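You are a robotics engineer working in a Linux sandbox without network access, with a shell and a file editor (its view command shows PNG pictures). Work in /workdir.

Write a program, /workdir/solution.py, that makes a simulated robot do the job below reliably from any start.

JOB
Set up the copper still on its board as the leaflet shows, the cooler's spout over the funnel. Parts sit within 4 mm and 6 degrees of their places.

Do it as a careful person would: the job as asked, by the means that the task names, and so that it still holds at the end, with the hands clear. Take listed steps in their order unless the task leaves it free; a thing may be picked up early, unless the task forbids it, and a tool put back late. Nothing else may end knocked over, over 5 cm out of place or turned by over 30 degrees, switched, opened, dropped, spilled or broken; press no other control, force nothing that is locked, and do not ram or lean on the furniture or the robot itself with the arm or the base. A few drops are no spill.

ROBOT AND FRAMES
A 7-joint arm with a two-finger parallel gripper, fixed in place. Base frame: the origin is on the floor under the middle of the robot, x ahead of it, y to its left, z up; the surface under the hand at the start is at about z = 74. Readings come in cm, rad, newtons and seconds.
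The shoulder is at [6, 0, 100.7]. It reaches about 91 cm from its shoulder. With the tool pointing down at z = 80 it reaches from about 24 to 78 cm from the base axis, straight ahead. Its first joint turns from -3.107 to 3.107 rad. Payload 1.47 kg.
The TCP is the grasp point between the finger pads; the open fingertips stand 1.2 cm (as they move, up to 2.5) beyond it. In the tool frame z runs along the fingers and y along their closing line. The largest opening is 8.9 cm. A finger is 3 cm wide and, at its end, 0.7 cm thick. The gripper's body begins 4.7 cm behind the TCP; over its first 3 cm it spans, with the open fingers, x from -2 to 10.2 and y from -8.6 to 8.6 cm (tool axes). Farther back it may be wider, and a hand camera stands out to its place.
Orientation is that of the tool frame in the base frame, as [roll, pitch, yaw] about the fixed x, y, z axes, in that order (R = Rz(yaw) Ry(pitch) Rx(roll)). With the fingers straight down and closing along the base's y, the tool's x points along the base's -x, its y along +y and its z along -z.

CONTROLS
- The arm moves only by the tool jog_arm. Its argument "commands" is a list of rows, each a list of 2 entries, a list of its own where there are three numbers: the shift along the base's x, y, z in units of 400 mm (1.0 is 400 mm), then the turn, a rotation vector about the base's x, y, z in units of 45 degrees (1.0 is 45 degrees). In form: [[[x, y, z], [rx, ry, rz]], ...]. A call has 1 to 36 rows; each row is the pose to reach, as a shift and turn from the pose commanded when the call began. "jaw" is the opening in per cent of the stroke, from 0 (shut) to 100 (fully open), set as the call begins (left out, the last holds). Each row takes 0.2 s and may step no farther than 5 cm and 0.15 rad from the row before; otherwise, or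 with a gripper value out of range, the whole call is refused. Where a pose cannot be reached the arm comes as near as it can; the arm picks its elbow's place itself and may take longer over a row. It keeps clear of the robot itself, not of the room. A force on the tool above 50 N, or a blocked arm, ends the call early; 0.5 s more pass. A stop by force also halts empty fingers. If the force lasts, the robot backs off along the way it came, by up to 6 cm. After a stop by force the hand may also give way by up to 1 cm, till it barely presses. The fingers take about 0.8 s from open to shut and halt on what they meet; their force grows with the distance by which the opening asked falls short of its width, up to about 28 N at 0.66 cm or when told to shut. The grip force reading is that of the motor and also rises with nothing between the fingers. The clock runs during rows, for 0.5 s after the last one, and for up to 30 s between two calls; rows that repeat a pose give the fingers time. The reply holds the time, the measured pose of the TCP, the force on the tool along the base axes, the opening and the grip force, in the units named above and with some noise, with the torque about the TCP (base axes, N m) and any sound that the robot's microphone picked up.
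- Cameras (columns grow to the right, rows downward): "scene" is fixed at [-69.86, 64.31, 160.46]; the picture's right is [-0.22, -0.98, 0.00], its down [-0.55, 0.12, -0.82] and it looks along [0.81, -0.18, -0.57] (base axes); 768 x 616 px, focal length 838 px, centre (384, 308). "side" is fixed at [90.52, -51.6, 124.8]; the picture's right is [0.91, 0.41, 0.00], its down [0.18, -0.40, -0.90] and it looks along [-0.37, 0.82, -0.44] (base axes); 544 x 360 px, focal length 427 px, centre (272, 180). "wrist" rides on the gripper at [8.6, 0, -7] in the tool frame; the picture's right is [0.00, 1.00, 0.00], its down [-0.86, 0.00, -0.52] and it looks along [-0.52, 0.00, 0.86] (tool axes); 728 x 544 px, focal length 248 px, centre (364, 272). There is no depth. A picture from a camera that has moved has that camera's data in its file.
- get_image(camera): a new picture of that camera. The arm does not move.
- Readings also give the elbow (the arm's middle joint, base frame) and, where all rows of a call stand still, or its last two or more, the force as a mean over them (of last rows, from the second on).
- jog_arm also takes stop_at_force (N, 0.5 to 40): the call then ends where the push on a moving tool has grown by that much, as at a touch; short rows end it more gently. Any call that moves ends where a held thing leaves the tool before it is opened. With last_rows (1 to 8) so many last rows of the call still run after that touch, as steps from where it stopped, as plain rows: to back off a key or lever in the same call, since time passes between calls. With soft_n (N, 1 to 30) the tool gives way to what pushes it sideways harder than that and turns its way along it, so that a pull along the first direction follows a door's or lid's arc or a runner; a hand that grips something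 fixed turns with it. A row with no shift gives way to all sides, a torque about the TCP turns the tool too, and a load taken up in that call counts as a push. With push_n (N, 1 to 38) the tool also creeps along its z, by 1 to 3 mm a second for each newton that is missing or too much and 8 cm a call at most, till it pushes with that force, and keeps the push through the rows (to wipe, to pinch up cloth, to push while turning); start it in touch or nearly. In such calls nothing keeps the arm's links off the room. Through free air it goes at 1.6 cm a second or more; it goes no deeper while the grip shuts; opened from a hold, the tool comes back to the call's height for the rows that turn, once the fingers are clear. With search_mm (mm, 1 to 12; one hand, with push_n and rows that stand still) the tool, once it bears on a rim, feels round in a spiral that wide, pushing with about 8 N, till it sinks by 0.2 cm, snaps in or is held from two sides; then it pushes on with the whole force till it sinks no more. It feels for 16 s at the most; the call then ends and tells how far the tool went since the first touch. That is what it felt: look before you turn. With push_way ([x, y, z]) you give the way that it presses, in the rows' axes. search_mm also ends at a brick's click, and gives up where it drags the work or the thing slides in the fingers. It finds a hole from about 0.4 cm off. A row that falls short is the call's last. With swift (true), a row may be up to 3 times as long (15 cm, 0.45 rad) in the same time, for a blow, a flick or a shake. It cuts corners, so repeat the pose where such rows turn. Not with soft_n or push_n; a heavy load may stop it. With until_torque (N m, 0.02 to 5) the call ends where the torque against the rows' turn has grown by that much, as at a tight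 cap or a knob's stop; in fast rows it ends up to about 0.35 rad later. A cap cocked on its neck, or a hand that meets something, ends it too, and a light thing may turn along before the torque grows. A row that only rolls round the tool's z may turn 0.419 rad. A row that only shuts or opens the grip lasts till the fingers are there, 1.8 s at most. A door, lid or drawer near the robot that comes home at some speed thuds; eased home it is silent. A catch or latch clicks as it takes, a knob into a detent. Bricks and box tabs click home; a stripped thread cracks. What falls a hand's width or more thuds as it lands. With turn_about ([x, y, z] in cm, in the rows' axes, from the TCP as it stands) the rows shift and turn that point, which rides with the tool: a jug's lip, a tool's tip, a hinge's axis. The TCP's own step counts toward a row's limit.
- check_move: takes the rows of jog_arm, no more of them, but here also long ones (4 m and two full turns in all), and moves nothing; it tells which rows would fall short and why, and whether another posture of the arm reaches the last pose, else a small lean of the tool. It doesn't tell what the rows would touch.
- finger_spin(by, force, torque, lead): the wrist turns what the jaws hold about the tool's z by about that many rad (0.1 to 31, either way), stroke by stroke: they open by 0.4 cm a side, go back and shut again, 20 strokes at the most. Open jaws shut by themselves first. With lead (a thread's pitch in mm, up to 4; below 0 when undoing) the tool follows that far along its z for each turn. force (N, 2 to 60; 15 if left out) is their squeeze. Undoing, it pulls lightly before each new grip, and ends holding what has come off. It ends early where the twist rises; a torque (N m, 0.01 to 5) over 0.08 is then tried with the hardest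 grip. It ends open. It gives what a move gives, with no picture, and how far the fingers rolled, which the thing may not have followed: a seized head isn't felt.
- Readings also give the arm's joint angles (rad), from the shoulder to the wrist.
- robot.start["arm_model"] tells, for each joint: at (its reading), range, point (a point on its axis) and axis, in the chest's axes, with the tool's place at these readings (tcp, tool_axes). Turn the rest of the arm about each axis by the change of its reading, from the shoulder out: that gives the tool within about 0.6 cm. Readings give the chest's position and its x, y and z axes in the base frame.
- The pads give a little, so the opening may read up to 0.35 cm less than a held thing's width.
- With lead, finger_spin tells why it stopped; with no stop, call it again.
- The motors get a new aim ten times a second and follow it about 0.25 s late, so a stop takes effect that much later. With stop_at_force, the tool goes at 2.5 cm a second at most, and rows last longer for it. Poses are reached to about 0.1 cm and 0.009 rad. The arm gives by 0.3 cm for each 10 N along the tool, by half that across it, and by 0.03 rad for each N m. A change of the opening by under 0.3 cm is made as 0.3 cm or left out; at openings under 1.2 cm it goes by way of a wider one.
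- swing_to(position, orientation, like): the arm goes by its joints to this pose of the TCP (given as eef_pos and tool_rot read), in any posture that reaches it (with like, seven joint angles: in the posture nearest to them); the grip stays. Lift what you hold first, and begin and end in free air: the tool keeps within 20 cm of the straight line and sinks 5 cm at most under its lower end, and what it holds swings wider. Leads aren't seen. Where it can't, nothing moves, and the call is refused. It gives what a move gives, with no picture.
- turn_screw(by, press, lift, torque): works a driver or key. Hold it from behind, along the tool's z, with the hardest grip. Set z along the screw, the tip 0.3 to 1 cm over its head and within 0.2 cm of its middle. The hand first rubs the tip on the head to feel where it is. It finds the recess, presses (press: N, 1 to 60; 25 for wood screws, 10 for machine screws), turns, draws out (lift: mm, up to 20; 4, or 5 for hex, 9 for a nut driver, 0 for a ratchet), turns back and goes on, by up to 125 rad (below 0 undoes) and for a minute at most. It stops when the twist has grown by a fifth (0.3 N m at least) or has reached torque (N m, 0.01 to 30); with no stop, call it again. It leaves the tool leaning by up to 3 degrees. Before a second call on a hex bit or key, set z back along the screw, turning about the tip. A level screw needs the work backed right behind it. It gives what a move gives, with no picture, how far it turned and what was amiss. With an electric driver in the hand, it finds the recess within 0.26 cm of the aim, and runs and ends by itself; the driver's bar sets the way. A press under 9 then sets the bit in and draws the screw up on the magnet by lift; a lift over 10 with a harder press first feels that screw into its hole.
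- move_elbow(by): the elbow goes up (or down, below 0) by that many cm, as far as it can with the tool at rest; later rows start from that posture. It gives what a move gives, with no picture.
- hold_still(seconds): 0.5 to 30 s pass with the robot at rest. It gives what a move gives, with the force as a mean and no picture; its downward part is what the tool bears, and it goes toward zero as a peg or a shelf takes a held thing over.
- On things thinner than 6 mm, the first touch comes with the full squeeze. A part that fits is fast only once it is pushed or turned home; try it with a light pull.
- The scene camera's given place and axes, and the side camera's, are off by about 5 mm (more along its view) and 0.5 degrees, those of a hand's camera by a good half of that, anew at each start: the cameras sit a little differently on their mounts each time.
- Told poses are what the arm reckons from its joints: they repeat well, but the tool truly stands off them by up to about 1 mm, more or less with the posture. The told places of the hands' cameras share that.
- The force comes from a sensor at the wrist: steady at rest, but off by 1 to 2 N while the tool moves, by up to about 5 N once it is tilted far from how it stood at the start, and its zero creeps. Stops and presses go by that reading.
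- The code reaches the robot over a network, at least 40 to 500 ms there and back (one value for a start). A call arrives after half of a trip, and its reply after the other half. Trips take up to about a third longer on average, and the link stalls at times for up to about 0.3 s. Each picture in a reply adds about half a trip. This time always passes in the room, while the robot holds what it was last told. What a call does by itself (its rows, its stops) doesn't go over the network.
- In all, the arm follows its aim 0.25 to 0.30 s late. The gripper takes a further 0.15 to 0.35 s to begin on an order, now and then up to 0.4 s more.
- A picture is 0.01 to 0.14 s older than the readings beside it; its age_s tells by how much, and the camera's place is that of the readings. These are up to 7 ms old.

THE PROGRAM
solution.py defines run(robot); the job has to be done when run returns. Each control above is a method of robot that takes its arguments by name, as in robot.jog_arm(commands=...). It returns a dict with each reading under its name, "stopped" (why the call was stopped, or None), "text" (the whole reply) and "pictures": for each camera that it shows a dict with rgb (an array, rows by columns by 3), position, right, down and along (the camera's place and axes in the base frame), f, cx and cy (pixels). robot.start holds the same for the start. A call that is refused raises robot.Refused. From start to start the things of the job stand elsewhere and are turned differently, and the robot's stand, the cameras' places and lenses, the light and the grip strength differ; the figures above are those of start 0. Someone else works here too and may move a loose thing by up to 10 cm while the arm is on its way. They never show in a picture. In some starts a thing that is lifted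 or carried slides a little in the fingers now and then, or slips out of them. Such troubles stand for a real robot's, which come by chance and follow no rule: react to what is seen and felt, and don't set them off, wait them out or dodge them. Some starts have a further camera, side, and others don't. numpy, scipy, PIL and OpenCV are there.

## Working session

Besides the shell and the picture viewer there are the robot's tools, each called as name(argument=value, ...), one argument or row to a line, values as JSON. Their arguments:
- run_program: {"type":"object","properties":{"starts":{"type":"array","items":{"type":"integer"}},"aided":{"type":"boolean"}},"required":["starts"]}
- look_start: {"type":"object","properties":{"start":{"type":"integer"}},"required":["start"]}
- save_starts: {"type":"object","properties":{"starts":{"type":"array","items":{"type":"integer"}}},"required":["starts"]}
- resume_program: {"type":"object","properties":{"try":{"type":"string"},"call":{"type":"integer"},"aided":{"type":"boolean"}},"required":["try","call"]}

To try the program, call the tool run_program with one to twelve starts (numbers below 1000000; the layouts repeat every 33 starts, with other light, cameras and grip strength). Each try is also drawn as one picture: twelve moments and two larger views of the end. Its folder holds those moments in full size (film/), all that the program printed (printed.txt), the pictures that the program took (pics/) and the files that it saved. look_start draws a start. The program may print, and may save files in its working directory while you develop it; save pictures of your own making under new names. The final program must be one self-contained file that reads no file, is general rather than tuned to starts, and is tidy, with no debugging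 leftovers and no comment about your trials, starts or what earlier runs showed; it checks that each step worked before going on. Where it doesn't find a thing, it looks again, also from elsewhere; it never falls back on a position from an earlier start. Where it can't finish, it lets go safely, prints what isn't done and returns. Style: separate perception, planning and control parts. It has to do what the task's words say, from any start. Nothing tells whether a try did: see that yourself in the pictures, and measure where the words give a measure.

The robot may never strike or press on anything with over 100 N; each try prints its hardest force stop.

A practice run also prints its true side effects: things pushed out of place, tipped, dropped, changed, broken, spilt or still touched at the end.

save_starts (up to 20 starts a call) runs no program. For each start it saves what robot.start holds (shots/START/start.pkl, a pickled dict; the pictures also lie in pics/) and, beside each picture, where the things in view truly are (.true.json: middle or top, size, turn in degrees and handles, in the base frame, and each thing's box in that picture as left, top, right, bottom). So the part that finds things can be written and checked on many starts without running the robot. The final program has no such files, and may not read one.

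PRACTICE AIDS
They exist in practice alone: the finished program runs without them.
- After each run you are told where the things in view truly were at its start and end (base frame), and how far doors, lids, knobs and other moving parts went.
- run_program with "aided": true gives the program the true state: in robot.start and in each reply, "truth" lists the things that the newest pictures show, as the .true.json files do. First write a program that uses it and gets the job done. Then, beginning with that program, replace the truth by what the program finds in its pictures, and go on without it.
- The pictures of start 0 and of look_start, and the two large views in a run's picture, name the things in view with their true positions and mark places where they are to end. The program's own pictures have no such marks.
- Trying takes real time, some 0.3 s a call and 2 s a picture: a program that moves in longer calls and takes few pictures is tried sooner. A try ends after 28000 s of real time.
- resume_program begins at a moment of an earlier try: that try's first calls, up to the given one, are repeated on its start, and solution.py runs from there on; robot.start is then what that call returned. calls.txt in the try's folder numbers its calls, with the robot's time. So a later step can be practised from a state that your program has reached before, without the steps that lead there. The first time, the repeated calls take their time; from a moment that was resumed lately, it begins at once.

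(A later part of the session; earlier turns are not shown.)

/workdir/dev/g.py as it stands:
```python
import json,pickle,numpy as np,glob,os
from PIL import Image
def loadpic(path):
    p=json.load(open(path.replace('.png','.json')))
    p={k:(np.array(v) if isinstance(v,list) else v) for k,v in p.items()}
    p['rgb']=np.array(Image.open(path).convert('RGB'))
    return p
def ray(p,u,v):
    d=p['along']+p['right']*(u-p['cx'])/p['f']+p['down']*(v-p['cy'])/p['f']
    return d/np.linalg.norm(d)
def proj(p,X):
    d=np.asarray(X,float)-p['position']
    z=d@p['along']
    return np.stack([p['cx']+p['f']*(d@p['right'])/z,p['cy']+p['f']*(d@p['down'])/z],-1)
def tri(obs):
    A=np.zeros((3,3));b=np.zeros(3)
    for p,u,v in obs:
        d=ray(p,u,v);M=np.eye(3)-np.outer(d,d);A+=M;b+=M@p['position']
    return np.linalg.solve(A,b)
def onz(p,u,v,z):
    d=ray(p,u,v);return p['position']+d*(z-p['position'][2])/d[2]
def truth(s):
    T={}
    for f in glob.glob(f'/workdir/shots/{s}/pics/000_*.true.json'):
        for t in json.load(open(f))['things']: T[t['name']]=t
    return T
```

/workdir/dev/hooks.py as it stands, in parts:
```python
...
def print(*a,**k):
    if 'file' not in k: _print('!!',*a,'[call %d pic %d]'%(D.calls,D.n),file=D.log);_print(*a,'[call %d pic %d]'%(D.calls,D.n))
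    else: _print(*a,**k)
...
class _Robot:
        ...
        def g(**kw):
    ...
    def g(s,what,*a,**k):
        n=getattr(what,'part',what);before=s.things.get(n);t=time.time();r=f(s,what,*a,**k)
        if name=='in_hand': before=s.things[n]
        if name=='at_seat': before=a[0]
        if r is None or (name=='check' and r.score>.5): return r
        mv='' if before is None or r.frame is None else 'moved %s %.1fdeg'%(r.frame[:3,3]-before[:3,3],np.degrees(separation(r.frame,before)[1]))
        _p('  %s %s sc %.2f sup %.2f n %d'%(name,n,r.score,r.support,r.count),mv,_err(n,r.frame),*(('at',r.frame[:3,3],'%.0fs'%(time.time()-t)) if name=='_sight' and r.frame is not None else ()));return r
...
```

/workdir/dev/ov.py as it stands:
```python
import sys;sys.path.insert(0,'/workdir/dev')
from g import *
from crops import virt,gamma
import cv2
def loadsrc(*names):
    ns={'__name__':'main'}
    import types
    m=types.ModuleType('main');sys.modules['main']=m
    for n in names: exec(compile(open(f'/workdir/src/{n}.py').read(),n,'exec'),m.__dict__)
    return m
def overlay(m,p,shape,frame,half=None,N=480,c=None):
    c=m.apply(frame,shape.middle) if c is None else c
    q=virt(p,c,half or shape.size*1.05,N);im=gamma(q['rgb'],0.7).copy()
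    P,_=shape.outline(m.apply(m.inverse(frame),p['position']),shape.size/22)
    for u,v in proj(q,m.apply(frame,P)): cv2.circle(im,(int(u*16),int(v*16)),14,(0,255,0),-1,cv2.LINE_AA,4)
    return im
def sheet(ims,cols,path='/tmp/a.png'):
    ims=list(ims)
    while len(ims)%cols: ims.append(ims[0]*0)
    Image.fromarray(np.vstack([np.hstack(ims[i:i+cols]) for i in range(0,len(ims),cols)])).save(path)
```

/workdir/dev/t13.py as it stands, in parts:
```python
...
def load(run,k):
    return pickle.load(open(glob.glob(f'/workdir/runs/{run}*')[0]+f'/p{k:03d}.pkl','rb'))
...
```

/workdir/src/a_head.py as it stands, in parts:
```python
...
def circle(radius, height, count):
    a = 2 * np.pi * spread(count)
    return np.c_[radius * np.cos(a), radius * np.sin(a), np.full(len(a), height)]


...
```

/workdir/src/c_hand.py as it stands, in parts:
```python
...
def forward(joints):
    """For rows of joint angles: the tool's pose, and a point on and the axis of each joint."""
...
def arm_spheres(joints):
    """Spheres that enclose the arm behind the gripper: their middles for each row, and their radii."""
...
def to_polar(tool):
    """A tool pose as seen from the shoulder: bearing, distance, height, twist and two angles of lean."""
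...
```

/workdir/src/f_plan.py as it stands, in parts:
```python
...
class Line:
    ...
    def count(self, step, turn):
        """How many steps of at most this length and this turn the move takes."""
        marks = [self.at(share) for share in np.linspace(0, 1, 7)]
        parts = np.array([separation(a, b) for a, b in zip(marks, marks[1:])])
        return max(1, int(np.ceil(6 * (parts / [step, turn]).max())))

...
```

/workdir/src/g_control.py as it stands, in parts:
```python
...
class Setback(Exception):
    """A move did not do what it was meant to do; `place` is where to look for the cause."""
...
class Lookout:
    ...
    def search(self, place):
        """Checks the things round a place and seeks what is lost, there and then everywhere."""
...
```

```bash
cd /workdir; awk '/== helmet/{f=1} f' runs/023_start168/log.txt | head -40 | cut -c1-200; echo ------; awk '/== pipe/{f=1} f' runs/023_start177/log.txt | head -36 | cut -c1-200
```

```text
== helmet call 100 515s tilt 10 [ 0.1  59.87 82.56 -0.1  -0.   -0.17] [  0.6   63.1  104.16  -0.02   0.    -0.17] q3 0.3
  call 101 jog_arm {'jaw': 52.9} -> [64.3   5.88 89.42] F [ 0.2 -0.7  0.3] open 4.68 0.0  q [ 0.05  0.34  0.06  1.87 -0.05  0.76  0.14]
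 [pic 30 call 102 519s]
  follow helmet sc 1.06 sup 0.86 n 106 moved [-0.08 -0.02 -0.  ] 0.0deg err [-0.07  0.   -0.  ] lean 0.0/0
  call 103 jog_arm {'stop_at_force': 4.0} -> [65.51  5.93 82.57] F [-0.1 -0.8  0.2] open 4.68 0.0 
  call 104 jog_arm {'jaw': 0.0} -> [65.53  5.93 82.58] F [ 0.  -1.1  0.4] open 2.27 25.3  q [ 0.06  0.48  0.05  1.87 -0.07  0.62  0.15]
  call 106 jog_arm {} -> [58.89 18.37 99.76] F [-0.2 -0.4  0.2] open 0.0 21.4 stopped in row 12: the held thing left the tool; the command q [ 0.18  0.15  0.18  1.82 -0.05  0.99  0.1 ]
!! Setback: the arm did not get through (stopped in row 12: the held thing left the tool; the commanded pose is now the measured one). [call 106 pic 31]
 [pic 31 call 109 534s]
 [pic 32 call 111 539s]
 [pic 33 call 113 544s]
  at_seat helmet sc 0.11 sup 0.10 n 5 moved [ 0.03 -0.03 -0.  ] 0.0deg err [ 2.14 13.1  22.19] lean 0.0/125
  _sight helmet sc 0.87 sup 0.72 n 195  err [ 0.01  0.03 -0.11] lean 125.6/125 at [57.36 20.19 79.15] 10s
 [pic 34 call 115 568s]
 [pic 35 call 117 571s]
  call 118 swing_to {} -> [57.97 23.81 92.51] F [ 0.1 -0.4  0. ] open 0.0 21.0  q [ 0.08  0.39  0.26  1.69  0.28  1.09 -1.74]
  call 119 swing_to {} -> [57.95 23.82 92.38] F [-0.1 -0.6  0.4] open 0.0 21.6  q [ 0.29  0.39  0.02  1.69  0.39  1.11 -1.8 ]
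 [pic 36 call 121 579s]
  at_seat helmet sc 0.33 sup 0.25 n 12 moved [-0.35 -0.25 -0.  ] 0.0deg err [ 1.77 12.88 22.19] lean 0.0/125
  _sight helmet sc 0.81 sup 0.66 n 220  err [ 0.01  0.04 -0.13] lean 125.4/125 at [57.37 20.2  79.12] 0s
  call 122 swing_to {} -> [57.97 23.72 95.52] F [ 0.2 -0.6  0.9] open 0.0 21.0  q [ 0.68  0.36 -0.14  1.64 -0.33  1.18  1.74]
  call 124 swing_to {} -> [ 44.2   17.41 120.  ] F [-0.5 -0.5  0. ] open 0.0 21.0  q [ 0.44 -0.37 -0.01  1.84 -0.    1.38 -0.  ]
!! Setback: the helmet cannot be reached. [call 124 pic 37]
 [pic 37 call 126 593s]
 [pic 38 call 128 596s]
 [pic 39 call 130 602s]
  at_seat helmet sc 0.20 sup 0.25 n 32 moved [ 0.04 -0.04 -0.  ] 0.0deg err [ 2.15 13.09 22.19] lean 0.0/125
  _sight helmet sc 0.88 sup 0.72 n 201  err [-0.01  0.1  -0.14] lean 125.0/125 at [57.37 20.25 79.08] 1s
 [pic 40 call 132 611s]
 [pic 41 call 134 615s]
 [pic 42 call 136 621s]
  at_seat helmet sc 0.21 sup 0.15 n 10 moved [-0.02 -0.02 -0.  ] 0.0deg err [ 2.1  13.11 22.19] lean 0.0/125
  _sight helmet sc 0.88 sup 0.73 n 215  err [-0.02  0.06 -0.15] lean 125.0/125 at [57.37 20.22 79.07] 1s
  call 138 swing_to {} -> [ 44.14  17.55 120.02] F [-0.2 -0.7  1. ] open 0.0 21.5  q [ 0.43 -0.37  0.    1.83  0.    1.38  0.  ]
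!! Setback: the helmet cannot be reached. [call 138 pic 43]
 [pic 43 call 140 635s]
 [pic 44 call 142 639s]
 [pic 45 call 144 644s]
  at_seat helmet sc 0.21 sup 0.25 n 32 moved [ 0.01 -0.    0.  ] 0.0deg err [ 2.13 13.13 22.19] lean 0.0/125
  _sight helmet sc 0.88 sup 0.73 n 200  err [ 0.02  0.06 -0.14] lean 125.3/125 at [57.4  20.23 79.1 ] 0s
------
== pipe call 325 1784s tilt 31 [ 0.02 81.24 85.03  0.7  -0.51 -0.19] [  0.62  67.91 106.29   1.67  -0.51  -0.19] q3 0.1
  call 326 jog_arm {'jaw': 40.5} -> [84.02  3.21 90.96] F [ 0.4  0.9 -0.9] open 3.64 0.0  q [ 0.19  0.89 -0.14  1.09 -0.3   0.74 -0.41]
 [pic 93 call 327 1788s]
  follow pipe sc 0.88 sup 0.73 n 218 moved [ 0.07 -0.07  0.  ] 0.1deg err [ 0.01 -0.06 -0.02] lean 0.0/0 dyaw 0.0
  call 328 jog_arm {'stop_at_force': 4.0} -> [87.35  1.55 85.08] F [ 0.5  1.2 -1. ] open 3.64 0.0 
  call 329 jog_arm {'jaw': 0.0} -> [87.35  1.55 85.08] F [ 0.3  0.8 -0.9] open 1.2 28.2  q [ 0.14  1.15 -0.13  0.77 -0.27  0.78 -0.45]
  call 331 jog_arm {} -> [83.69  1.53 95.9 ] F [-0.1  0.4 -1.8] open 0.0 20.5 stopped in row 5: the held thing left the tool; the commande q [ 0.16  0.83 -0.13  1.05 -0.29  0.83 -0.48] heard: thud
!! Setback: the arm did not get through (stopped in row 5: the held thing left the tool; the commanded pose is now the measured one). [call 331 pic 94]
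 [pic 94 call 334 1803s]
 [pic 95 call 336 1805s]
 [pic 96 call 338 1809s]
  at_seat pipe sc 0.00 sup 0.00 n 0 moved [0. 0. 0.] 0.0deg err [-32.74  47.02  26.24] lean 0.0/96 dyaw 110.0
  _sight pipe sc 0.87 sup 0.65 n 488  err [-0.16  0.12  0.07] lean 90.6/96 dyaw 0.3 at [ 97.05 -12.89  75.22] 4s
 [pic 97 call 340 1821s]
 [pic 98 call 342 1824s]
  call 343 swing_to {} -> [78.76  5.74 99.32] F [-0.1  0.9 -0.6] open 0.0 20.5  q [ 0.32  0.59 -0.22  1.37 -0.36  0.75  0.9 ]
  call 344 swing_to {} -> [78.74  5.7  99.33] F [ 0.   0.9 -1.4] open 0.0 20.0  q [ 0.16  0.58  0.    1.36 -0.53  0.79  0.98]
 [pic 99 call 346 1829s]
  at_seat pipe sc 0.00 sup 0.00 n 0 moved [0. 0. 0.] 0.0deg err [-32.74  47.02  26.24] lean 0.0/96 dyaw 110.0
  _sight pipe sc 0.90 sup 0.68 n 477  err [-0.1  -0.    0.05] lean 96.0/96 dyaw 0.2 at [ 97.07 -12.99  75.75] 4s
  call 347 swing_to {} -> [ 76.89 -17.4   99.21] F [-0.3  0.9 -0.9] open 0.0 19.7  q [-0.59  0.6   0.37  1.38  0.26  0.72 -0.85]
  call 348 swing_to {} -> [ 76.92 -17.42  99.24] F [-0.1  1.  -0.4] open 0.0 20.3  q [-0.42  0.58  0.13  1.37  0.44  0.75 -0.95]
  call 350 swing_to {} -> [ 46.77 -10.01 119.96] F [ 0.6  1.3 -0.4] open 0.0 19.7  q [-0.26 -0.37  0.01  1.84  0.    1.38  0.  ]
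!! Setback: the pipe cannot be reached. [call 350 pic 100]
 [pic 100 call 352 1853s]
 [pic 101 call 354 1856s]
 [pic 102 call 356 1860s]
  at_seat pipe sc 0.00 sup 0.00 n 0 moved [0. 0. 0.] 0.0deg err [-32.74  47.02  26.24] lean 0.0/96 dyaw 110.0
  _sight pipe sc 0.91 sup 0.68 n 478  err [-0.09  0.02  0.09] lean 98.2/96 dyaw 0.2 at [ 97.06 -12.95  76.  ] 4s
  call 357 swing_to {} -> [ 75.73 -21.69  99.04] F [ 0.   0.9 -0.8] open 0.0 19.9  q [-0.47  0.58  0.12  1.37  0.45  0.76 -0.95]
 [pic 103 call 359 1875s]
 [pic 104 call 361 1878s]
  call 362 swing_to {} -> [78.74  5.5  99.36] F [ 0.3  1.1 -1. ] open 0.0 20.1  q [ 0.34  0.59 -0.26  1.38 -0.35  0.74  0.89]
  call 363 swing_to {} -> [78.74  5.58 99.23] F [ 0.5  0.7 -1. ] open 0.0 20.3  q [ 0.16  0.58  0.01  1.37 -0.54  0.78  0.99]
 [pic 105 call 365 1885s]
  at_seat pipe sc 0.00 sup 0.00 n 0 moved [0. 0. 0.] 0.0deg err [-32.74  47.02  26.24] lean 0.0/96 dyaw 110.0
```

```bash
cd /workdir; ls runs/023_start191/film; tail -22 runs/023_start191/log.txt | cut -c1-260 | grep -v "!!"; python3 - <<'EOF'
import pickle,numpy as np
np.set_printoptions(suppress=True,precision=2,linewidth=200)
for r in ('191','189'):
  for k in (3,4,5,8,9,10,16,38):
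    p=pickle.load(open('/workdir/runs/023_start%s/p%03d.pkl'%(r,k),'rb'));print(r,k,p['call'],p['tcp'],p['q'])
s=pickle.load(open('/workdir/runs/023_start191/start.pkl','rb'));print(s.keys());print(s['arm_model']);print(s['text'][:1500])
EOF
```

```text
00_0s.png
01_14s.png
02_36s.png
03_48s.png
04_60s.png
05_79s.png
06_93s.png
07_111s.png
08_127s.png
09_147s.png
10_174s.png
11_189s.png
  call 105 jog_arm {} -> [ 35.3  -15.14 104.46] F [0.4 0.4 0.7] open 8.88 0.1 stopped in row 4: the arm was blocked (arm near the robot's  q [-1.32 -1.07  0.57  2.59  0.71  1.21 -0.59]
  call 106 jog_arm {} -> [ 35.27 -15.12 104.39] F [0.3 0.1 0.5] open 8.88 0.0 stopped in row 1: the arm was blocked (arm near the robot's  q [-1.32 -1.07  0.57  2.59  0.71  1.21 -0.59]
  call 107 jog_arm {} -> [ 35.28 -15.12 104.39] F [0.4 0.  0.4] open 8.88 0.1 stopped in row 1: the arm was blocked (arm near the robot's  q [-1.32 -1.07  0.57  2.59  0.71  1.21 -0.59]
  call 108 jog_arm {} -> [ 35.27 -15.12 104.39] F [0.1 0.3 0.4] open 8.88 0.0 stopped in row 1: the arm was blocked (arm near the robot's  q [-1.32 -1.07  0.57  2.59  0.71  1.21 -0.59]
  call 109 jog_arm {} -> [ 35.27 -15.12 104.39] F [0.4 0.1 0.7] open 8.88 0.0 stopped in row 1: the arm was blocked (arm near the robot's  q [-1.32 -1.07  0.57  2.59  0.71  1.21 -0.59]
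  call 110 jog_arm {} -> [ 35.27 -15.12 104.39] F [0.3 0.2 0.6] open 8.88 0.1 stopped in row 1: the arm was blocked (arm near the robot's  q [-1.32 -1.07  0.57  2.59  0.71  1.21 -0.59]
  call 111 jog_arm {} -> [ 35.27 -15.12 104.39] F [0.3 0.2 0.5] open 8.88 0.1 stopped in row 1: the arm was blocked (arm near the robot's  q [-1.32 -1.07  0.57  2.59  0.71  1.21 -0.59]
  call 112 jog_arm {} -> [ 35.27 -15.12 104.39] F [0.1 0.1 0.6] open 8.88 0.0 stopped in row 1: the arm was blocked (arm near the robot's  q [-1.32 -1.07  0.57  2.59  0.71  1.21 -0.59]
  call 113 jog_arm {} -> [ 35.27 -15.12 104.39] F [0.3 0.  0.6] open 8.88 0.1 stopped in row 1: the arm was blocked (arm near the robot's  q [-1.32 -1.07  0.57  2.59  0.71  1.21 -0.59]
191 3 12 [ 40.4    6.03 101.97] [ 0.09 -0.78  0.07  2.67  0.07  0.84 -0.05]
191 4 14 [ 35.27 -15.17 102.04] [-0.35 -0.86 -0.11  2.71 -0.12  0.9   0.09]
191 5 16 [ 21.01 -31.67 102.  ] [-0.42 -0.91 -0.56  2.62 -0.64  1.02  0.52]
191 8 25 [ 32.91 -50.26 104.03] [-0.71 -0.06 -0.37  2.11 -0.03  0.54  0.02]
191 9 28 [ 20.91 -31.65 101.97] [-1.45 -0.8   0.27  2.66  0.29  0.87 -0.23]
191 10 30 [ 35.3  -15.21 102.04] [-1.33 -1.08  0.61  2.65  0.76  1.17 -0.63]
191 16 45 [ 20.99 -31.58 101.98] [-0.41 -0.92 -0.56  2.62 -0.64  1.02  0.51]
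191 38 103 [ 35.36 -15.09 102.01] [-1.32 -1.08  0.62  2.65  0.76  1.16 -0.61]
189 3 12 [ 26.92 -28.07 101.92] [-0.45 -0.83 -0.4   2.65 -0.44  0.92  0.35]
189 4 17 [ 42.35 -43.89 103.86] [-0.56 -0.06 -0.31  2.12 -0.02  0.53  0.01]
189 5 19 [ 60.82 -15.79 104.06] [-0.26 -0.05 -0.02  2.1  -0.01  0.55  0.01]
189 8 25 [ 37.7   -9.16 102.06] [-0.29 -0.86  0.01  2.71  0.01  0.89 -0.01]
189 9 27 [ 26.94 -28.06 101.99] [-0.43 -0.84 -0.41  2.64 -0.46  0.93  0.37]
189 10 32 [ 42.38 -43.83 103.97] [-0.56 -0.06 -0.31  2.12 -0.04  0.52  0.03]
189 16 47 [ 60.05  17.7  104.1 ] [ 0.04 -0.06  0.27  2.12  0.04  0.53 -0.03]
189 38 103 [ 42.26 -44.   104.02] [-0.54 -0.05 -0.34  2.1  -0.03  0.54  0.02]
dict_keys(['stopped', 'text', 't', 'eef_pos', 'tool_rot', 'force', 'wrist_torque', 'opening', 'grasp_force', 'joint angles', 'elbow', 'chest position', 'chest axes', 'truth', 'pictures', 'arm_model'])
{'at': [-1.39539, 0.02513, -0.01204, 1.78565, 0.00035, 1.33116, 1.73364], 'range': [[-3.05433, 3.05433], [-2.02458, 2.05949], [-3.05433, 3.05433], [-0.05236, 3.15905], [-3.05433, 3.05433], [-1.65806, 3.10669], [-3.05433, 3.05433]], 'point': [[6.0, 0.0, 0.0], [6.0, 0.0, 0.0], [6.13, -0.73, 29.29], [6.98, -5.9, 29.16], [12.69, -40.55, 28.55], [12.69, -40.55, 28.55], [13.92, -48.04, 18.84]], 'axis': [[0.0, 0.0, 1.0], [0.9847, 0.1745, 0.0], [0.0044, -0.0248, 0.9997], [0.9867, 0.1626, -0.0003], [0.1578, -0.9584, -0.2377], [0.9867, 0.1625, 0.0001], [0.0, 0.0004, -1.0]], 'slides': [False, False, False, False, False, False, False], 'tcp': [13.92, -48.04, 3.86], 'tool_axes': [[-1.0, -0.0004, 0.0], [-0.0004, 1.0, 0.0004], [0.0, 0.0004, -1.0]]}
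t: 0.0
eef_pos: [13.91, -48.05, 104.55]
tool_rot: [3.141, 0.0, 3.141]
force: [0.0, 0.0, 0.0]
wrist_torque: [0.0, 0.0, 0.0]
opening: 8.88
grasp_force: 0.0
joint angles: [-1.396, 0.024, -0.012, 1.785, 0.0, 1.332, 1.733]
elbow: [6.99, -5.9, 129.89]
chest position: [0.0, -0.02, 100.71]
chest axes: [[1.0, 0.0, 0.0], [0.0, 1.0, 0.0], [0.0, 0.0, 1.0]]
```

View /workdir/runs/023_start191/film.png

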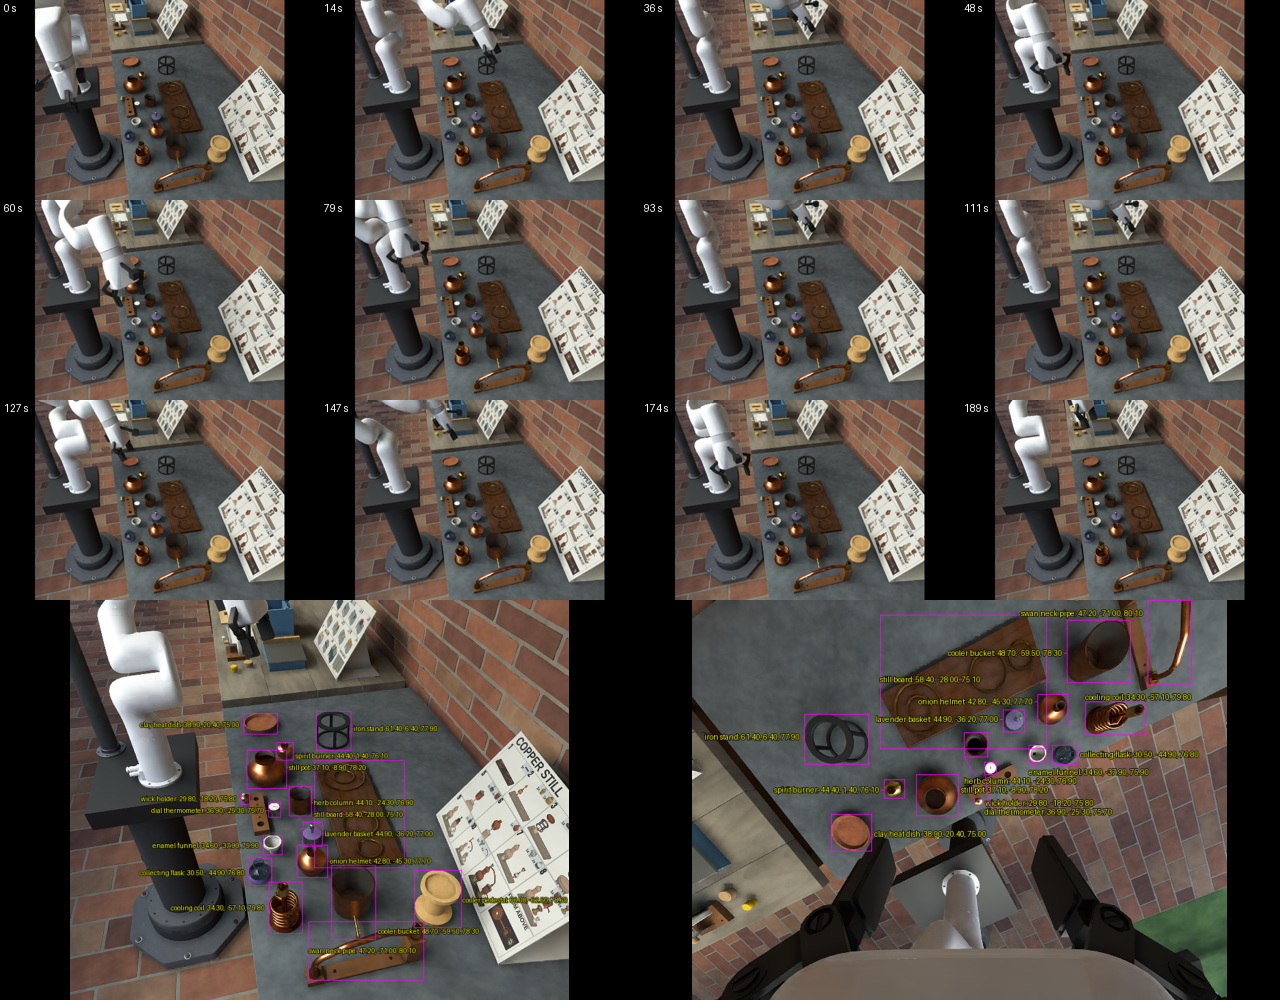

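```bash
cd /workdir; python3 - <<'EOF'
import cv2,numpy as np,json,glob
ims=[]
for s in (0,26,24,4,25,12):
    f=glob.glob('shots/%d/pics/*scene.png'%s)[0];im=cv2.imread(f);j=json.load(open(f[:-4]+'.json'));print(s,j['position'],j['along'])
    im=(255*(im/255.)**.7).astype(np.uint8);ims.append(cv2.resize(im,(576,462)))
cv2.imwrite('/tmp/a.png',np.vstack([np.hstack(ims[:3]),np.hstack(ims[3:])]))
EOF
```

```text
0 [-69.86, 64.31, 160.46] [0.8052, -0.1783, -0.5655]
26 [-20.39, -74.66, 157.25] [0.6358, 0.3834, -0.6698]
24 [12.69, -66.37, 172.18] [0.3837, 0.3846, -0.8395]
4 [50.86, -52.01, 144.22] [0.0968, 0.789, -0.6067]
25 [96.1, 16.6, 153.7] [-0.6424, 0.3416, -0.686]
12 [86.25, -39.02, 154.51] [-0.2452, 0.6726, -0.6982]
```

View /tmp/a.png

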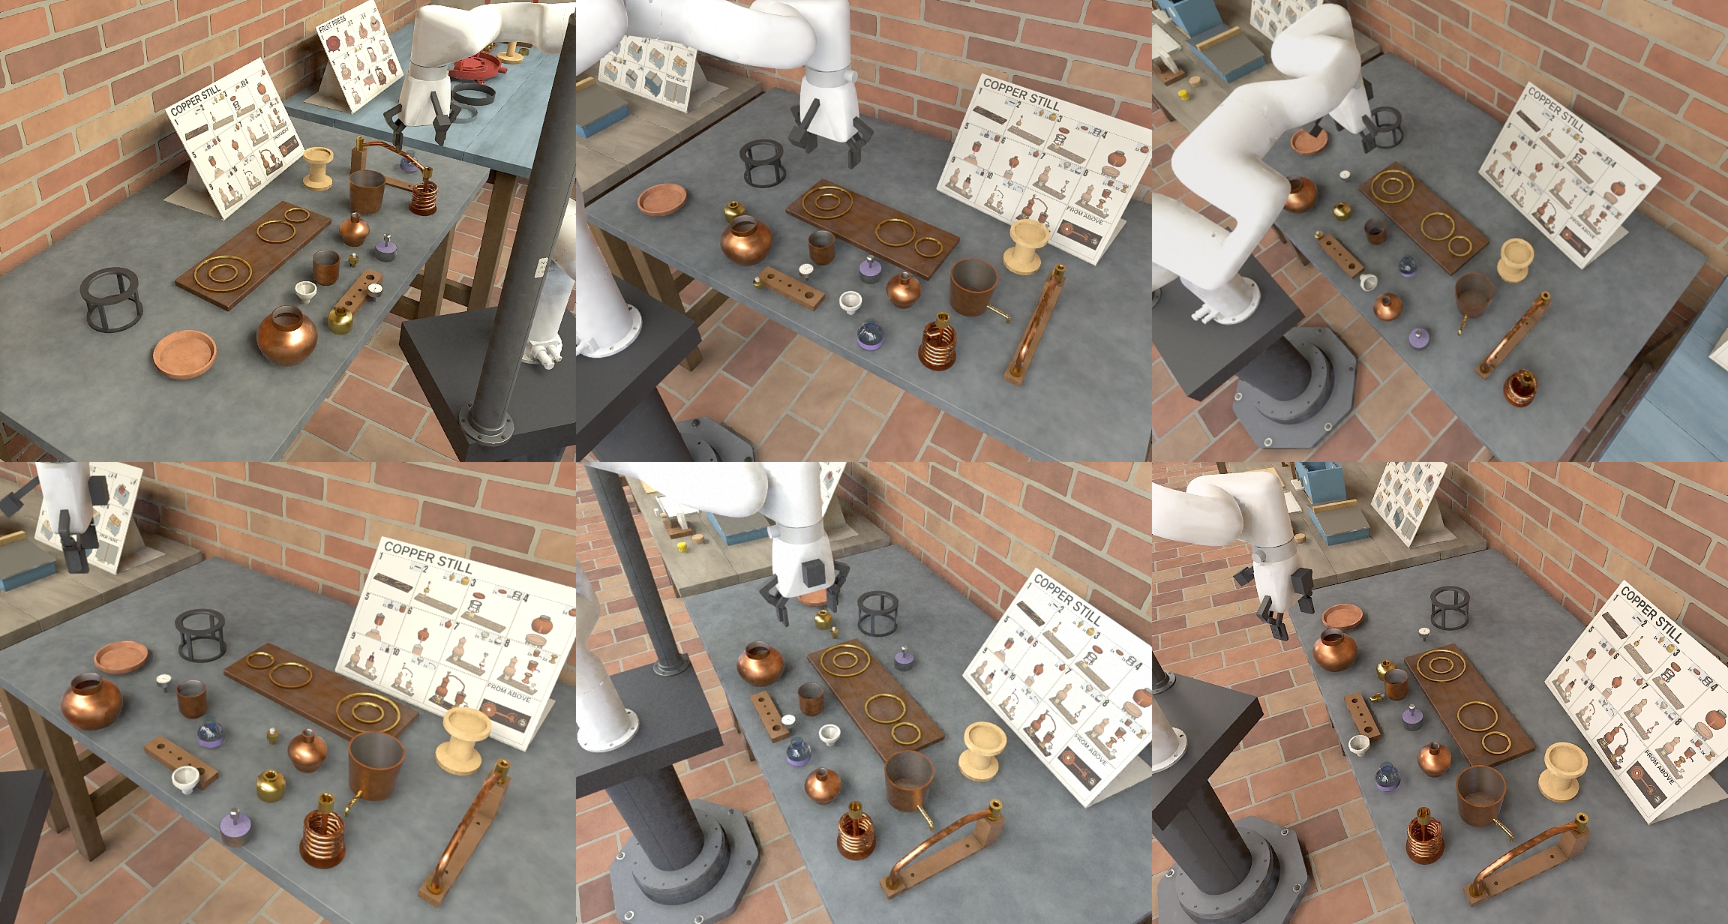

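```bash
cd /workdir; python3 - <<'EOF'
import cv2,numpy as np,json,glob
np.set_printoptions(precision=1,suppress=True)
def hit(s,u,v,z=74.5):
    f=glob.glob('shots/%d/pics/*scene.png'%s)[0];j=json.load(open(f[:-4]+'.json'))
    d=np.array(j['along'])+(u-j['cx'])/j['f']*np.array(j['right'])+(v-j['cy'])/j['f']*np.array(j['down']);p=np.array(j['position'])
    return p+d*(z-p[2])/d[2]
print(hit(0,490/.75,422/.75),hit(25,95/.75,203/.75),hit(12,(1158-1152)/.75,(683-462)/.75))
ims=[]
for s in range(33):
    f=glob.glob('shots/%d/pics/*scene.png'%s)[0];j=json.load(open(f[:-4]+'.json'));im=cv2.imread(f)
    R=np.array([j['right'],j['down'],j['along']]);P=np.array([[-9,23,z] for z in np.arange(74,140,3.)])
    L=(P-j['position'])@R.T;uv=L[:,:2]/L[:,2:]*j['f']+[j['cx'],j['cy']]
    ok=(uv[:,0]>0)&(uv[:,0]<768)&(uv[:,1]>0)&(uv[:,1]<616)&(L[:,2]>0)
    if ok.sum()>7:
        im=(255*(im/255.)**.7).astype(np.uint8)
        for u,v in uv[ok]: cv2.circle(im,(int(u),int(v)),4,(0,255,0),-1)
        cv2.putText(im,str(s),(300,60),0,2,(0,0,255),3);ims.append(cv2.resize(im,(384,308)))
print(len(ims));ims=(ims+[ims[0]*0]*12)[:12]
cv2.imwrite('/tmp/a.png',np.vstack([np.hstack(ims[i:i+4]) for i in (0,4,8)]))
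EOF
```

```text
[-10.1  16.4  74.5] [-10.4  17.4  74.5] [-9.2 17.3 74.5]
14
```

View /tmp/a.png

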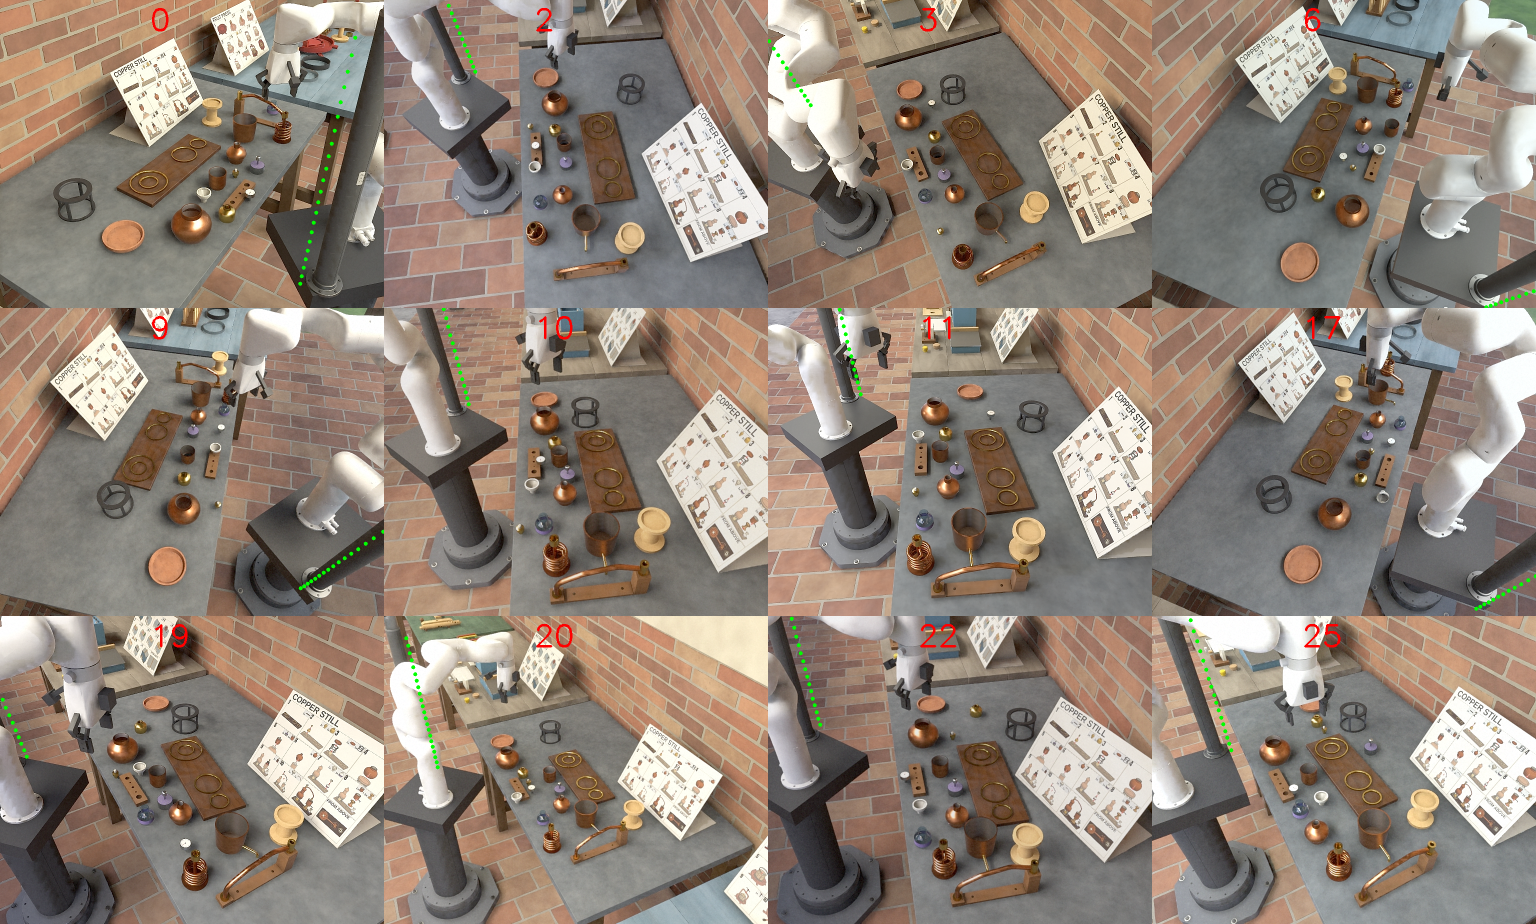

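```bash
cd /workdir/dev; cat > /tmp/m1.py <<'EOF'
import sys;sys.path.insert(0,'/workdir/dev')
from ov import *
import re,glob,pickle
np.set_printoptions(precision=2,suppress=True,linewidth=200)
m=loadsrc('a_head','b_shapes','c_hand')
Q=[]
for f in glob.glob('/workdir/runs/0*/log.txt'):
    for l in open(f):
        r=re.search(r' q \[(.*?)\]',l)
        if r: Q.append((f.split('/')[-2],np.array(r[1].split(),float),'blocked' in l))
for f in glob.glob('/workdir/runs/0[12]*/p00?.pkl'):
    p=pickle.load(open(f,'rb'))
    if 'q' in p: Q.append((f.split('/')[-2]+f[-8:-4],np.array(p['q']),False))
q=np.array([x[1] for x in Q]);T,P,A=m.forward(q);M=np.array([-10,17])
S,R=m.arm_spheres(q);g=(np.linalg.norm(S[...,:2]-M,axis=2)-R-2.3)
el=np.linalg.norm(P[:,3,:2]-M,axis=1)
seen=set()
for i in np.argsort(g.min(1)):
    k=tuple(np.round(q[i,:4]*8))
    if k in seen: continue
    seen.add(k);pol=m.to_polar(T[i])
    print(Q[i][0],q[i],'gap %.1f sph %d elbow %.1f'%(g[i].min(),g[i].argmin(),el[i]),'side %.1f'%((np.r_[M,0]-P[i,3])@(A[i,3]*[1,1,0])),pol[:3],'BLOCKED'*Q[i][2])
    if len(seen)>32: break
EOF
python3 /tmp/m1.py
```

```text
011_start5p003 [-0.28 -0.81  0.4   2.59  0.45  0.94 -0.36] gap -3.6 sph 15 elbow 10.1 side 9.6 [  0.23  36.   103.87] 
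012_start83p006 [-0.3  -0.74  0.43  2.62  0.46  0.8  -0.35] gap -3.5 sph 15 elbow 10.1 side 9.7 [  0.18  38.   101.95] 
021_start157p005 [ 1.72 -0.78  0.18  2.66  0.18  0.85 -0.14] gap -3.3 sph 6 elbow 38.2 side 7.5 [  1.93  34.98 101.97] 
012_start98p006 [-0.35 -0.72  0.36  2.62  0.38  0.78 -0.28] gap -3.3 sph 15 elbow 10.2 side 9.5 [  0.05  38.09 102.11] 
018_start122p004 [-0.33 -0.86  0.13  2.7   0.14  0.9  -0.11] gap -3.3 sph 15 elbow 10.5 side 10.4 [ -0.17  33.   101.96] 
021_start150p003 [-0.29 -0.8   0.29  2.65  0.33  0.88 -0.27] gap -3.2 sph 15 elbow 10.5 side 10.3 [  0.06  35.01 102.  ] 
020_start112p004 [-0.36 -0.85 -0.07  2.7  -0.08  0.9   0.06] gap -2.8 sph 15 elbow 10.8 side 10.4 [ -0.45  33.01 101.95] 
013_start0p008 [-0.5  -0.69  0.24  2.77  0.25  0.76 -0.19] gap -2.7 sph 15 elbow 9.6 side 7.2 [-0.25 34.03 95.01] 
018_start116p004 [-0.35 -0.85 -0.04  2.7  -0.04  0.9   0.03] gap -2.6 sph 15 elbow 11.0 side 10.7 [ -0.39  32.99 101.92] 
021_start157 [ 1.83  0.57 -0.02  1.62  0.01  0.95 -0.02] gap -2.6 sph 15 elbow 11.2 side 11.2 [ 1.81 60.26 84.29] 
011_start5p004 [-0.52 -0.77 -0.21  2.6  -0.23  0.88  0.18] gap -2.4 sph 15 elbow 9.8 side 6.9 [ -0.77  35.98 104.11] 
017_start32 [-0.33 -0.69  0.29  2.86  0.29  0.79 -0.28] gap -2.3 sph 15 elbow 11.1 side 10.3 [-0.05 30.11 90.13] 
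023_start189p008 [-0.29 -0.86  0.01  2.71  0.01  0.89 -0.01] gap -2.0 sph 15 elbow 11.8 side 11.7 [ -0.28  33.03 102.03] 
023_start189p003 [-0.45 -0.83 -0.4   2.65 -0.44  0.92  0.35] gap -1.7 sph 15 elbow 11.0 side 8.7 [ -0.93  35.03 101.87] 
023_start189p009 [-0.43 -0.84 -0.41  2.64 -0.46  0.93  0.37] gap -1.4 sph 15 elbow 11.4 side 9.2 [ -0.93  35.06 102.04] 
020_start112p005 [-0.42 -0.9  -0.54  2.63 -0.61  1.    0.48] gap -1.2 sph 15 elbow 11.7 side 9.6 [ -1.1   35.02 102.05] 
017_start1p003 [-0.16 -0.82  0.34  2.66  0.39  0.89 -0.3 ] gap -1.1 sph 15 elbow 12.5 side 11.8 [  0.25  34.96 101.94] 
012_start98p003 [-0.72 -0.72 -0.38  2.62 -0.41  0.79  0.31] gap -1.1 sph 15 elbow 8.7 side 1.8 [ -1.14  38.05 101.92] 
012_start83p003 [-0.63 -0.71 -0.34  2.62 -0.38  0.77  0.29] gap -1.0 sph 15 elbow 9.7 side 3.9 [ -1.02  38.04 102.  ] 
020_start113p005 [-0.23 -0.77  0.09  2.67  0.11  0.84 -0.08] gap -0.9 sph 15 elbow 12.8 side 12.6 [ -0.12  35.07 101.98] 
018_start122 [-0.84 -0.72  0.5   2.94  0.61  0.98 -2.14] gap -0.9 sph 14 elbow 8.1 side -0.0 [-0.26 24.16 85.09] 
016_start3p005 [-0.24 -0.77  0.01  2.67  0.01  0.84 -0.  ] gap -0.7 sph 15 elbow 12.9 side 12.6 [ -0.23  35.02 101.99] 
017_start32p005 [-0.41 -0.96 -0.61  2.61 -0.7   1.07  0.57] gap -0.7 sph 15 elbow 12.3 side 10.1 [ -1.2   34.96 102.05] 
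021_start164p005 [-1.18 -1.35  0.79  2.56  1.09  1.5  -0.87] gap -0.5 sph 17 elbow 13.4 side -9.4 [  0.12  35.06 102.11] 
012_start92p006 [-0.41 -0.81 -0.58  2.6  -0.65  0.88  0.5 ] gap 0.2 sph 15 elbow 12.6 side 9.0 [ -1.09  37.98 101.96] 
017_start17p003 [-0.1  -0.8   0.27  2.66  0.29  0.87 -0.24] gap 0.2 sph 15 elbow 13.9 side 13.4 [  0.21  35.   102.02] 
021_start157 [ 1.66  0.52  0.04  1.67 -0.02  0.95 -0.64] gap 0.4 sph 15 elbow 14.2 side 14.2 [ 1.69 59.15 85.28] 
016_start11p005 [-0.18 -0.76 -0.07  2.66 -0.07  0.85  0.05] gap 0.8 sph 15 elbow 14.5 side 14.1 [ -0.25  35.   101.91] 
021_start157 [ 1.65  0.63  0.05  1.71 -0.04  0.8  -0.64] gap 1.0 sph 15 elbow 14.7 side 14.5 [ 1.69 59.16 78.38] 
023_start191 [-1.32 -1.07  0.57  2.59  0.71  1.21 -0.59] gap 1.2 sph 14 elbow 14.5 side -12.7 [ -0.48  32.96 104.43] BLOCKED
021_start164p004 [-1.33 -1.05  0.59  2.65  0.72  1.14 -0.59] gap 1.5 sph 14 elbow 14.8 side -12.8 [ -0.53  33.   102.02] 
021_start164p003 [-1.45 -0.79  0.23  2.66  0.26  0.86 -0.21] gap 1.5 sph 14 elbow 15.1 side -14.4 [ -1.18  35.06 101.98] 
017_start4 [-0.56 -0.39  0.93  2.7   0.69  0.63 -0.99] gap 1.6 sph 15 elbow 14.4 side 11.7 [ 0.35 36.11 84.75] 
```

```bash
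cd /workdir/dev; cat t16.py; sed -n 18,80p ../src/b_shapes.py | cut -c1-200; python3 - <<'EOF'
import pickle,glob,numpy as np,re
np.set_printoptions(precision=2,suppress=True,linewidth=200)
n=s=0
for f in sorted(glob.glob('/workdir/runs/0*/log.txt')):
    t=open(f).read();a=len(re.findall(r"'jaw': 0.0\} -> .* open [0-9.]+ 2",t));b=t.count('!! Setback: the arm did not get through (stopped in row') and len(re.findall(r'!! Setback.*left the tool',t));c=t.count('== ')
    if c: print(f.split('/')[-2],c,b,end=' | ')
    n+=c;s+=b
print(n,s)
EOF
```

```text
from t14 import *
run=sys.argv[1];p=load(run,8);W0=p['things'];rng=np.random.default_rng(int(sys.argv[2]))
for st in m.STEPS:
    if len(sys.argv)>3 and st.part not in sys.argv[3:]: continue
    W=m.built_before(st,W0);sh=m.SHAPES[st.part]
    for rest in m.rests_of(st.part):
        for _ in range(300):
            a=rng.uniform();c=W0[st.part][:3,3]*(1-a*.5)+W0['board'][:3,3]*a*.5+np.r_[rng.normal(0,5,2),0];c[2]=74
            g=m.pose(rotation=m.rot_z(rng.uniform(0,7)))@rest;g=m.shifted(g,c-m.apply(g,sh.middle)*[1,1,0]);pts=m.apply(g,sh.skin(.6)[0])
            if m.gaps(m.without(W,st.part),pts+[0,0,.01],3)[pts[:,2]>74.8].min()>.3 and not m.over('board',W,pts).any(): break
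        else: print(st.part,'no place');continue
        W2={**W,st.part:g};chain(W2,st,p['bench'],*m.poised_over(st.part,W2),'%s lean %d r%d:'%(st.part,np.degrees(m.lean_of(g)),np.linalg.norm(c[:2]-m.SHOULDER[:2])))


SHAPES = {
    'board': Shape(Block((-20, -7.5, 0), (20, 7.5, 1.55), 'wood', 'top'),
                   board_ring(-12.5, 5.85, 6.2), board_ring(-12.5, 2.75, 3.1),
                   board_ring(7.0, 4.2, 4.58), board_ring(15.7, 2.75, 3.1)),
    'burner': Shape(Lathe([
        (0, 0, 'brass'), (2.5, 0, 'brass', E), (2.5, 2.5, 'brass'), (2.45, 2.75, 'brass'), (2.25, 3.05, 'brass'),
        (1.7, 3.45, 'brass'), (1.2, 3.65, 'brass'), (1.2, 4.2, 'brass', E), (0.9, 4.2, None, E), (0.7, 3.8, None),
        (0.7, 2.5, None), (0, 2.5, None)])),
    'wick': Shape(Lathe([
        (0, 0, 'brass'), (0.6, 0, 'brass', E), (0.6, 1.4, 'brass'), (1.1, 1.4, 'brass', E), (1.1, 2.4, 'brass', E),
        (0.42, 2.6, 'cotton', E), (0.44, 3.42, 'cotton', E), (0, 3.5, None)])),
    'stand': Shape(
        Lathe([(4.88, 0, None, E), (5.6, 0, 'iron', E), (5.6, 0.6, 'iron', E), (4.88, 0.6, 'iron', E)], outlined=False),
        Lathe([(4.0, 7.2, None, E), (5.6, 7.2, 'iron', E), (5.6, 7.8, 'iron', E), (4.15, 7.8, 'iron', E), (4.0, 7.6, 'iron')],
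              outlined=False),
        *[Block((4.92, -0.45, 0.6), (5.5, 0.45, 7.2), 'iron', 'upright', rot_z(a)) for a in LEGS]),
    'dish': Shape(Lathe([
        (0, 0, 'clay'), (3.9, 0, 'clay'), (3.9, 0.6, 'clay'), (5.6, 0.6, 'clay'), (5.8, 0.9, 'clay'), (5.8, 2.0, 'clay', E),
        (5.37, 2.0, 'clay', E), (4.7, 1.0, 'clay', E), (0, 1.0, None)])),
    'pot': Shape(Lathe([
        (0, 0, 'copper'), (4.2, 0, 'copper'), (5.27, 1.3, 'copper'), (5.8, 2.9, 'copper'), (5.8, 3.5, 'copper'), (5.6, 4.45, 'copper'),
        (4.6, 6.0, 'copper'), (2.9, 7.1, 'copper', E), (2.9, 8.4, 'copper', E), (2.65, 8.4, 'lining', E),
        (2.55, 6.9, 'lining'), (0, 6.9, None)])),
    'column': Shape(Lathe([
        (1.97, 0, 'copper'), (2.3, 0, 'copper', E), (2.5, 0.3, 'copper'), (2.5, 1.1, 'copper'), (2.9, 1.15, 'copper', E),
        (2.9, 5.8, 'copper', E), (2.65, 5.8, 'lining', E), (2.55, 1.65, 'lining'), (1.97, 1.65, 'lining')])),
    'basket': Shape(Lathe([
        (0, 0, 'steel'), (2.45, 0, 'steel', E), (2.45, 2.65, 'lavender', E), (0.3, 2.65, 'steel'), (0.3, 4.55, 'steel'),
        (0.7, 4.6, 'steel', E), (0.7, 5.8, 'steel', E), (0.5, 6.0, 'steel', E), (0, 6.0, None)])),
    'helmet': Shape(Lathe([
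        (0, 0, 'copper'), (2.35, 0, 'copper', E), (2.5, 0.3, 'copper'), (2.5, 1.1, 'copper'), (2.88, 1.1, 'copper'),
        (2.88, 1.65, 'copper'), (3.42, 2.5, 'copper'), (3.6, 3.25, 'copper'), (3.37, 4.1, 'copper'), (2.55, 5.05, 'copper'),
        (1.15, 5.9, 'copper', E), (1.15, 7.4, 'copper', E), (0.9, 7.4, 'lining', E), (0.72, 7.0, 'lining'),
        (0.72, 5.45, 'lining'), (0, 5.45, None)])),
    'flask': Shape(Lathe([
        (0, 0, 'glass'), (2.3, 0, 'glass'), (2.5, 0.3, 'glass'), (2.52, 0.8, 'lavender', E), (2.52, 2.2, 'glass', E),
        (2.4, 2.9, 'glass'), (1.2, 4.3, 'glass'), (1.2, 5.6, 'glass', E), (0.9, 5.6, 'glass', E), (0.9, 4.3, 'glass'),
        (0, 4.3, None)])),
    'funnel': Shape(Lathe([
        (0.4, 0, 'white'), (0.82, 0, 'white', E), (0.82, 1.5, None), (1.2, 1.5, 'white'), (2.2, 3.0, 'white', E), (2.2, 3.8, 'white', E),
        (1.88, 3.8, 'white', E), (1.88, 3.2, 'white'), (0.45, 1.55, None)])),
    'pedestal': Shape(Lathe([
        (0, 0, 'beech'), (4.0, 0, 'beech', E), (4.0, 1.0, 'beech', E), (2.4, 1.8, 'beech'), (2.1, 2.2, 'beech'),
        (2.1, 7.0, 'beech'), (2.5, 7.4, 'beech'), (4.0, 8.1, 'beech', E), (4.0, 9.2, 'beech', E), (3.22, 9.2, 'beech', E),
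        (2.92, 8.5, 'beech'), (0, 8.5, None)])),
    'bucket': Shape(
        Lathe([(0, 0, 'copper'), (2.8, 0, 'copper'), (2.8, 0.6, 'copper'), (3.96, 0.68, 'copper', E),
               (4.6, 8.6, 'copper', E), (4.28, 8.6, 'lining', E), (3.65, 1.0, 'lining'), (0, 1.0, None)]),
        Tube([(4.1, 0, 2.2), (8.2, 0, 2.15), (8.8, 0, 1.5), (8.75, 0, 0.5)], 0.35, 'brass')),
    'coil': Shape(
        Lathe([(0, 0, 'copper'), (3.55, 0, 'copper', E), (3.55, 0.4, 'copper', E), (0, 0.4, None)], outlined=False),
        Lathe([(2.25, 0.5, None), (3.0, 0.5, 'copper'), (3.0, 6.3, 'copper'), (2.25, 6.3, 'copper')], outlined=False),
        Lathe([(0, 6.3, None), (0.5, 6.3, 'copper'), (0.5, 9.2, None), (1.15, 9.7, 'brass', E), (1.15, 11.6, 'brass', E),
               (0.9, 11.6, 'brass', E), (0.72, 11.2, None), (0.72, 9.8, None), (0, 9.8, None)])),
    'pipe': Shape(
        Tube([(-8.7, 0, 8.87), (-3.5, 0, 10.6), (4.2, 0, 8.92), (8.7, 0, 6.45), (9.73, 0, 4.5), (9.75, 0, 1.7)], 0.6, 'copper'),
        Lathe([(0, 5.8, None), (0.6, 5.8, None), (0.6, 7.0, None), (1.15, 7.0, 'brass'), (1.15, 7.3, 'brass', E), (1.0, 7.3, 'brass'), (1.0, 10.6, 'brass', E),
               (0.55, 10.6, None, E), (0.5, 9.0, None), (0, 9.0, None)], at=(-9.75, 0, 0)),
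        Lathe([(0, 0, None), (0.6, 0, None), (0.6, 1.2, None), (1.15, 1.2, 'brass', E), (1.15, 1.65, 'brass', E), (0, 1.65, None)], at=(9.75, 0, 0), outlined=False)),
    'thermometer': Shape(Lathe([
        (0, 0, 'steel'), (0.38, 0, 'steel'), (0.38, 1.6, 'steel'), (0.75, 1.6, 'steel'), (0.75, 2.4, 'steel'),
013_start0 1 0 | 013_start3 1 0 | 014_start0 3 0 | 014_start3 20 0 | 015_start0 2 0 | 016_start10 1 0 | 016_start11 15 0 | 016_start3 1 0 | 016_start7 8 1 | 017_start1 2 0 | 017_start17 12 1 | 017_start32 10 0 | 017_start4 13 0 | 018_start100 1 0 | 018_start111 1 0 | 018_start116 17 1 | 018_start122 17 0 | 019_start100 6 0 | 019_start111 5 0 | 020_start112 5 0 | 020_start113 1 0 | 021_start150 19 1 | 021_start157 15 0 | 021_start164 17 0 | 021_start169 19 1 | 023_start168 8 1 | 023_start177 20 2 | 023_start195 15 0 | 023_start202 18 1 | 273 9
```

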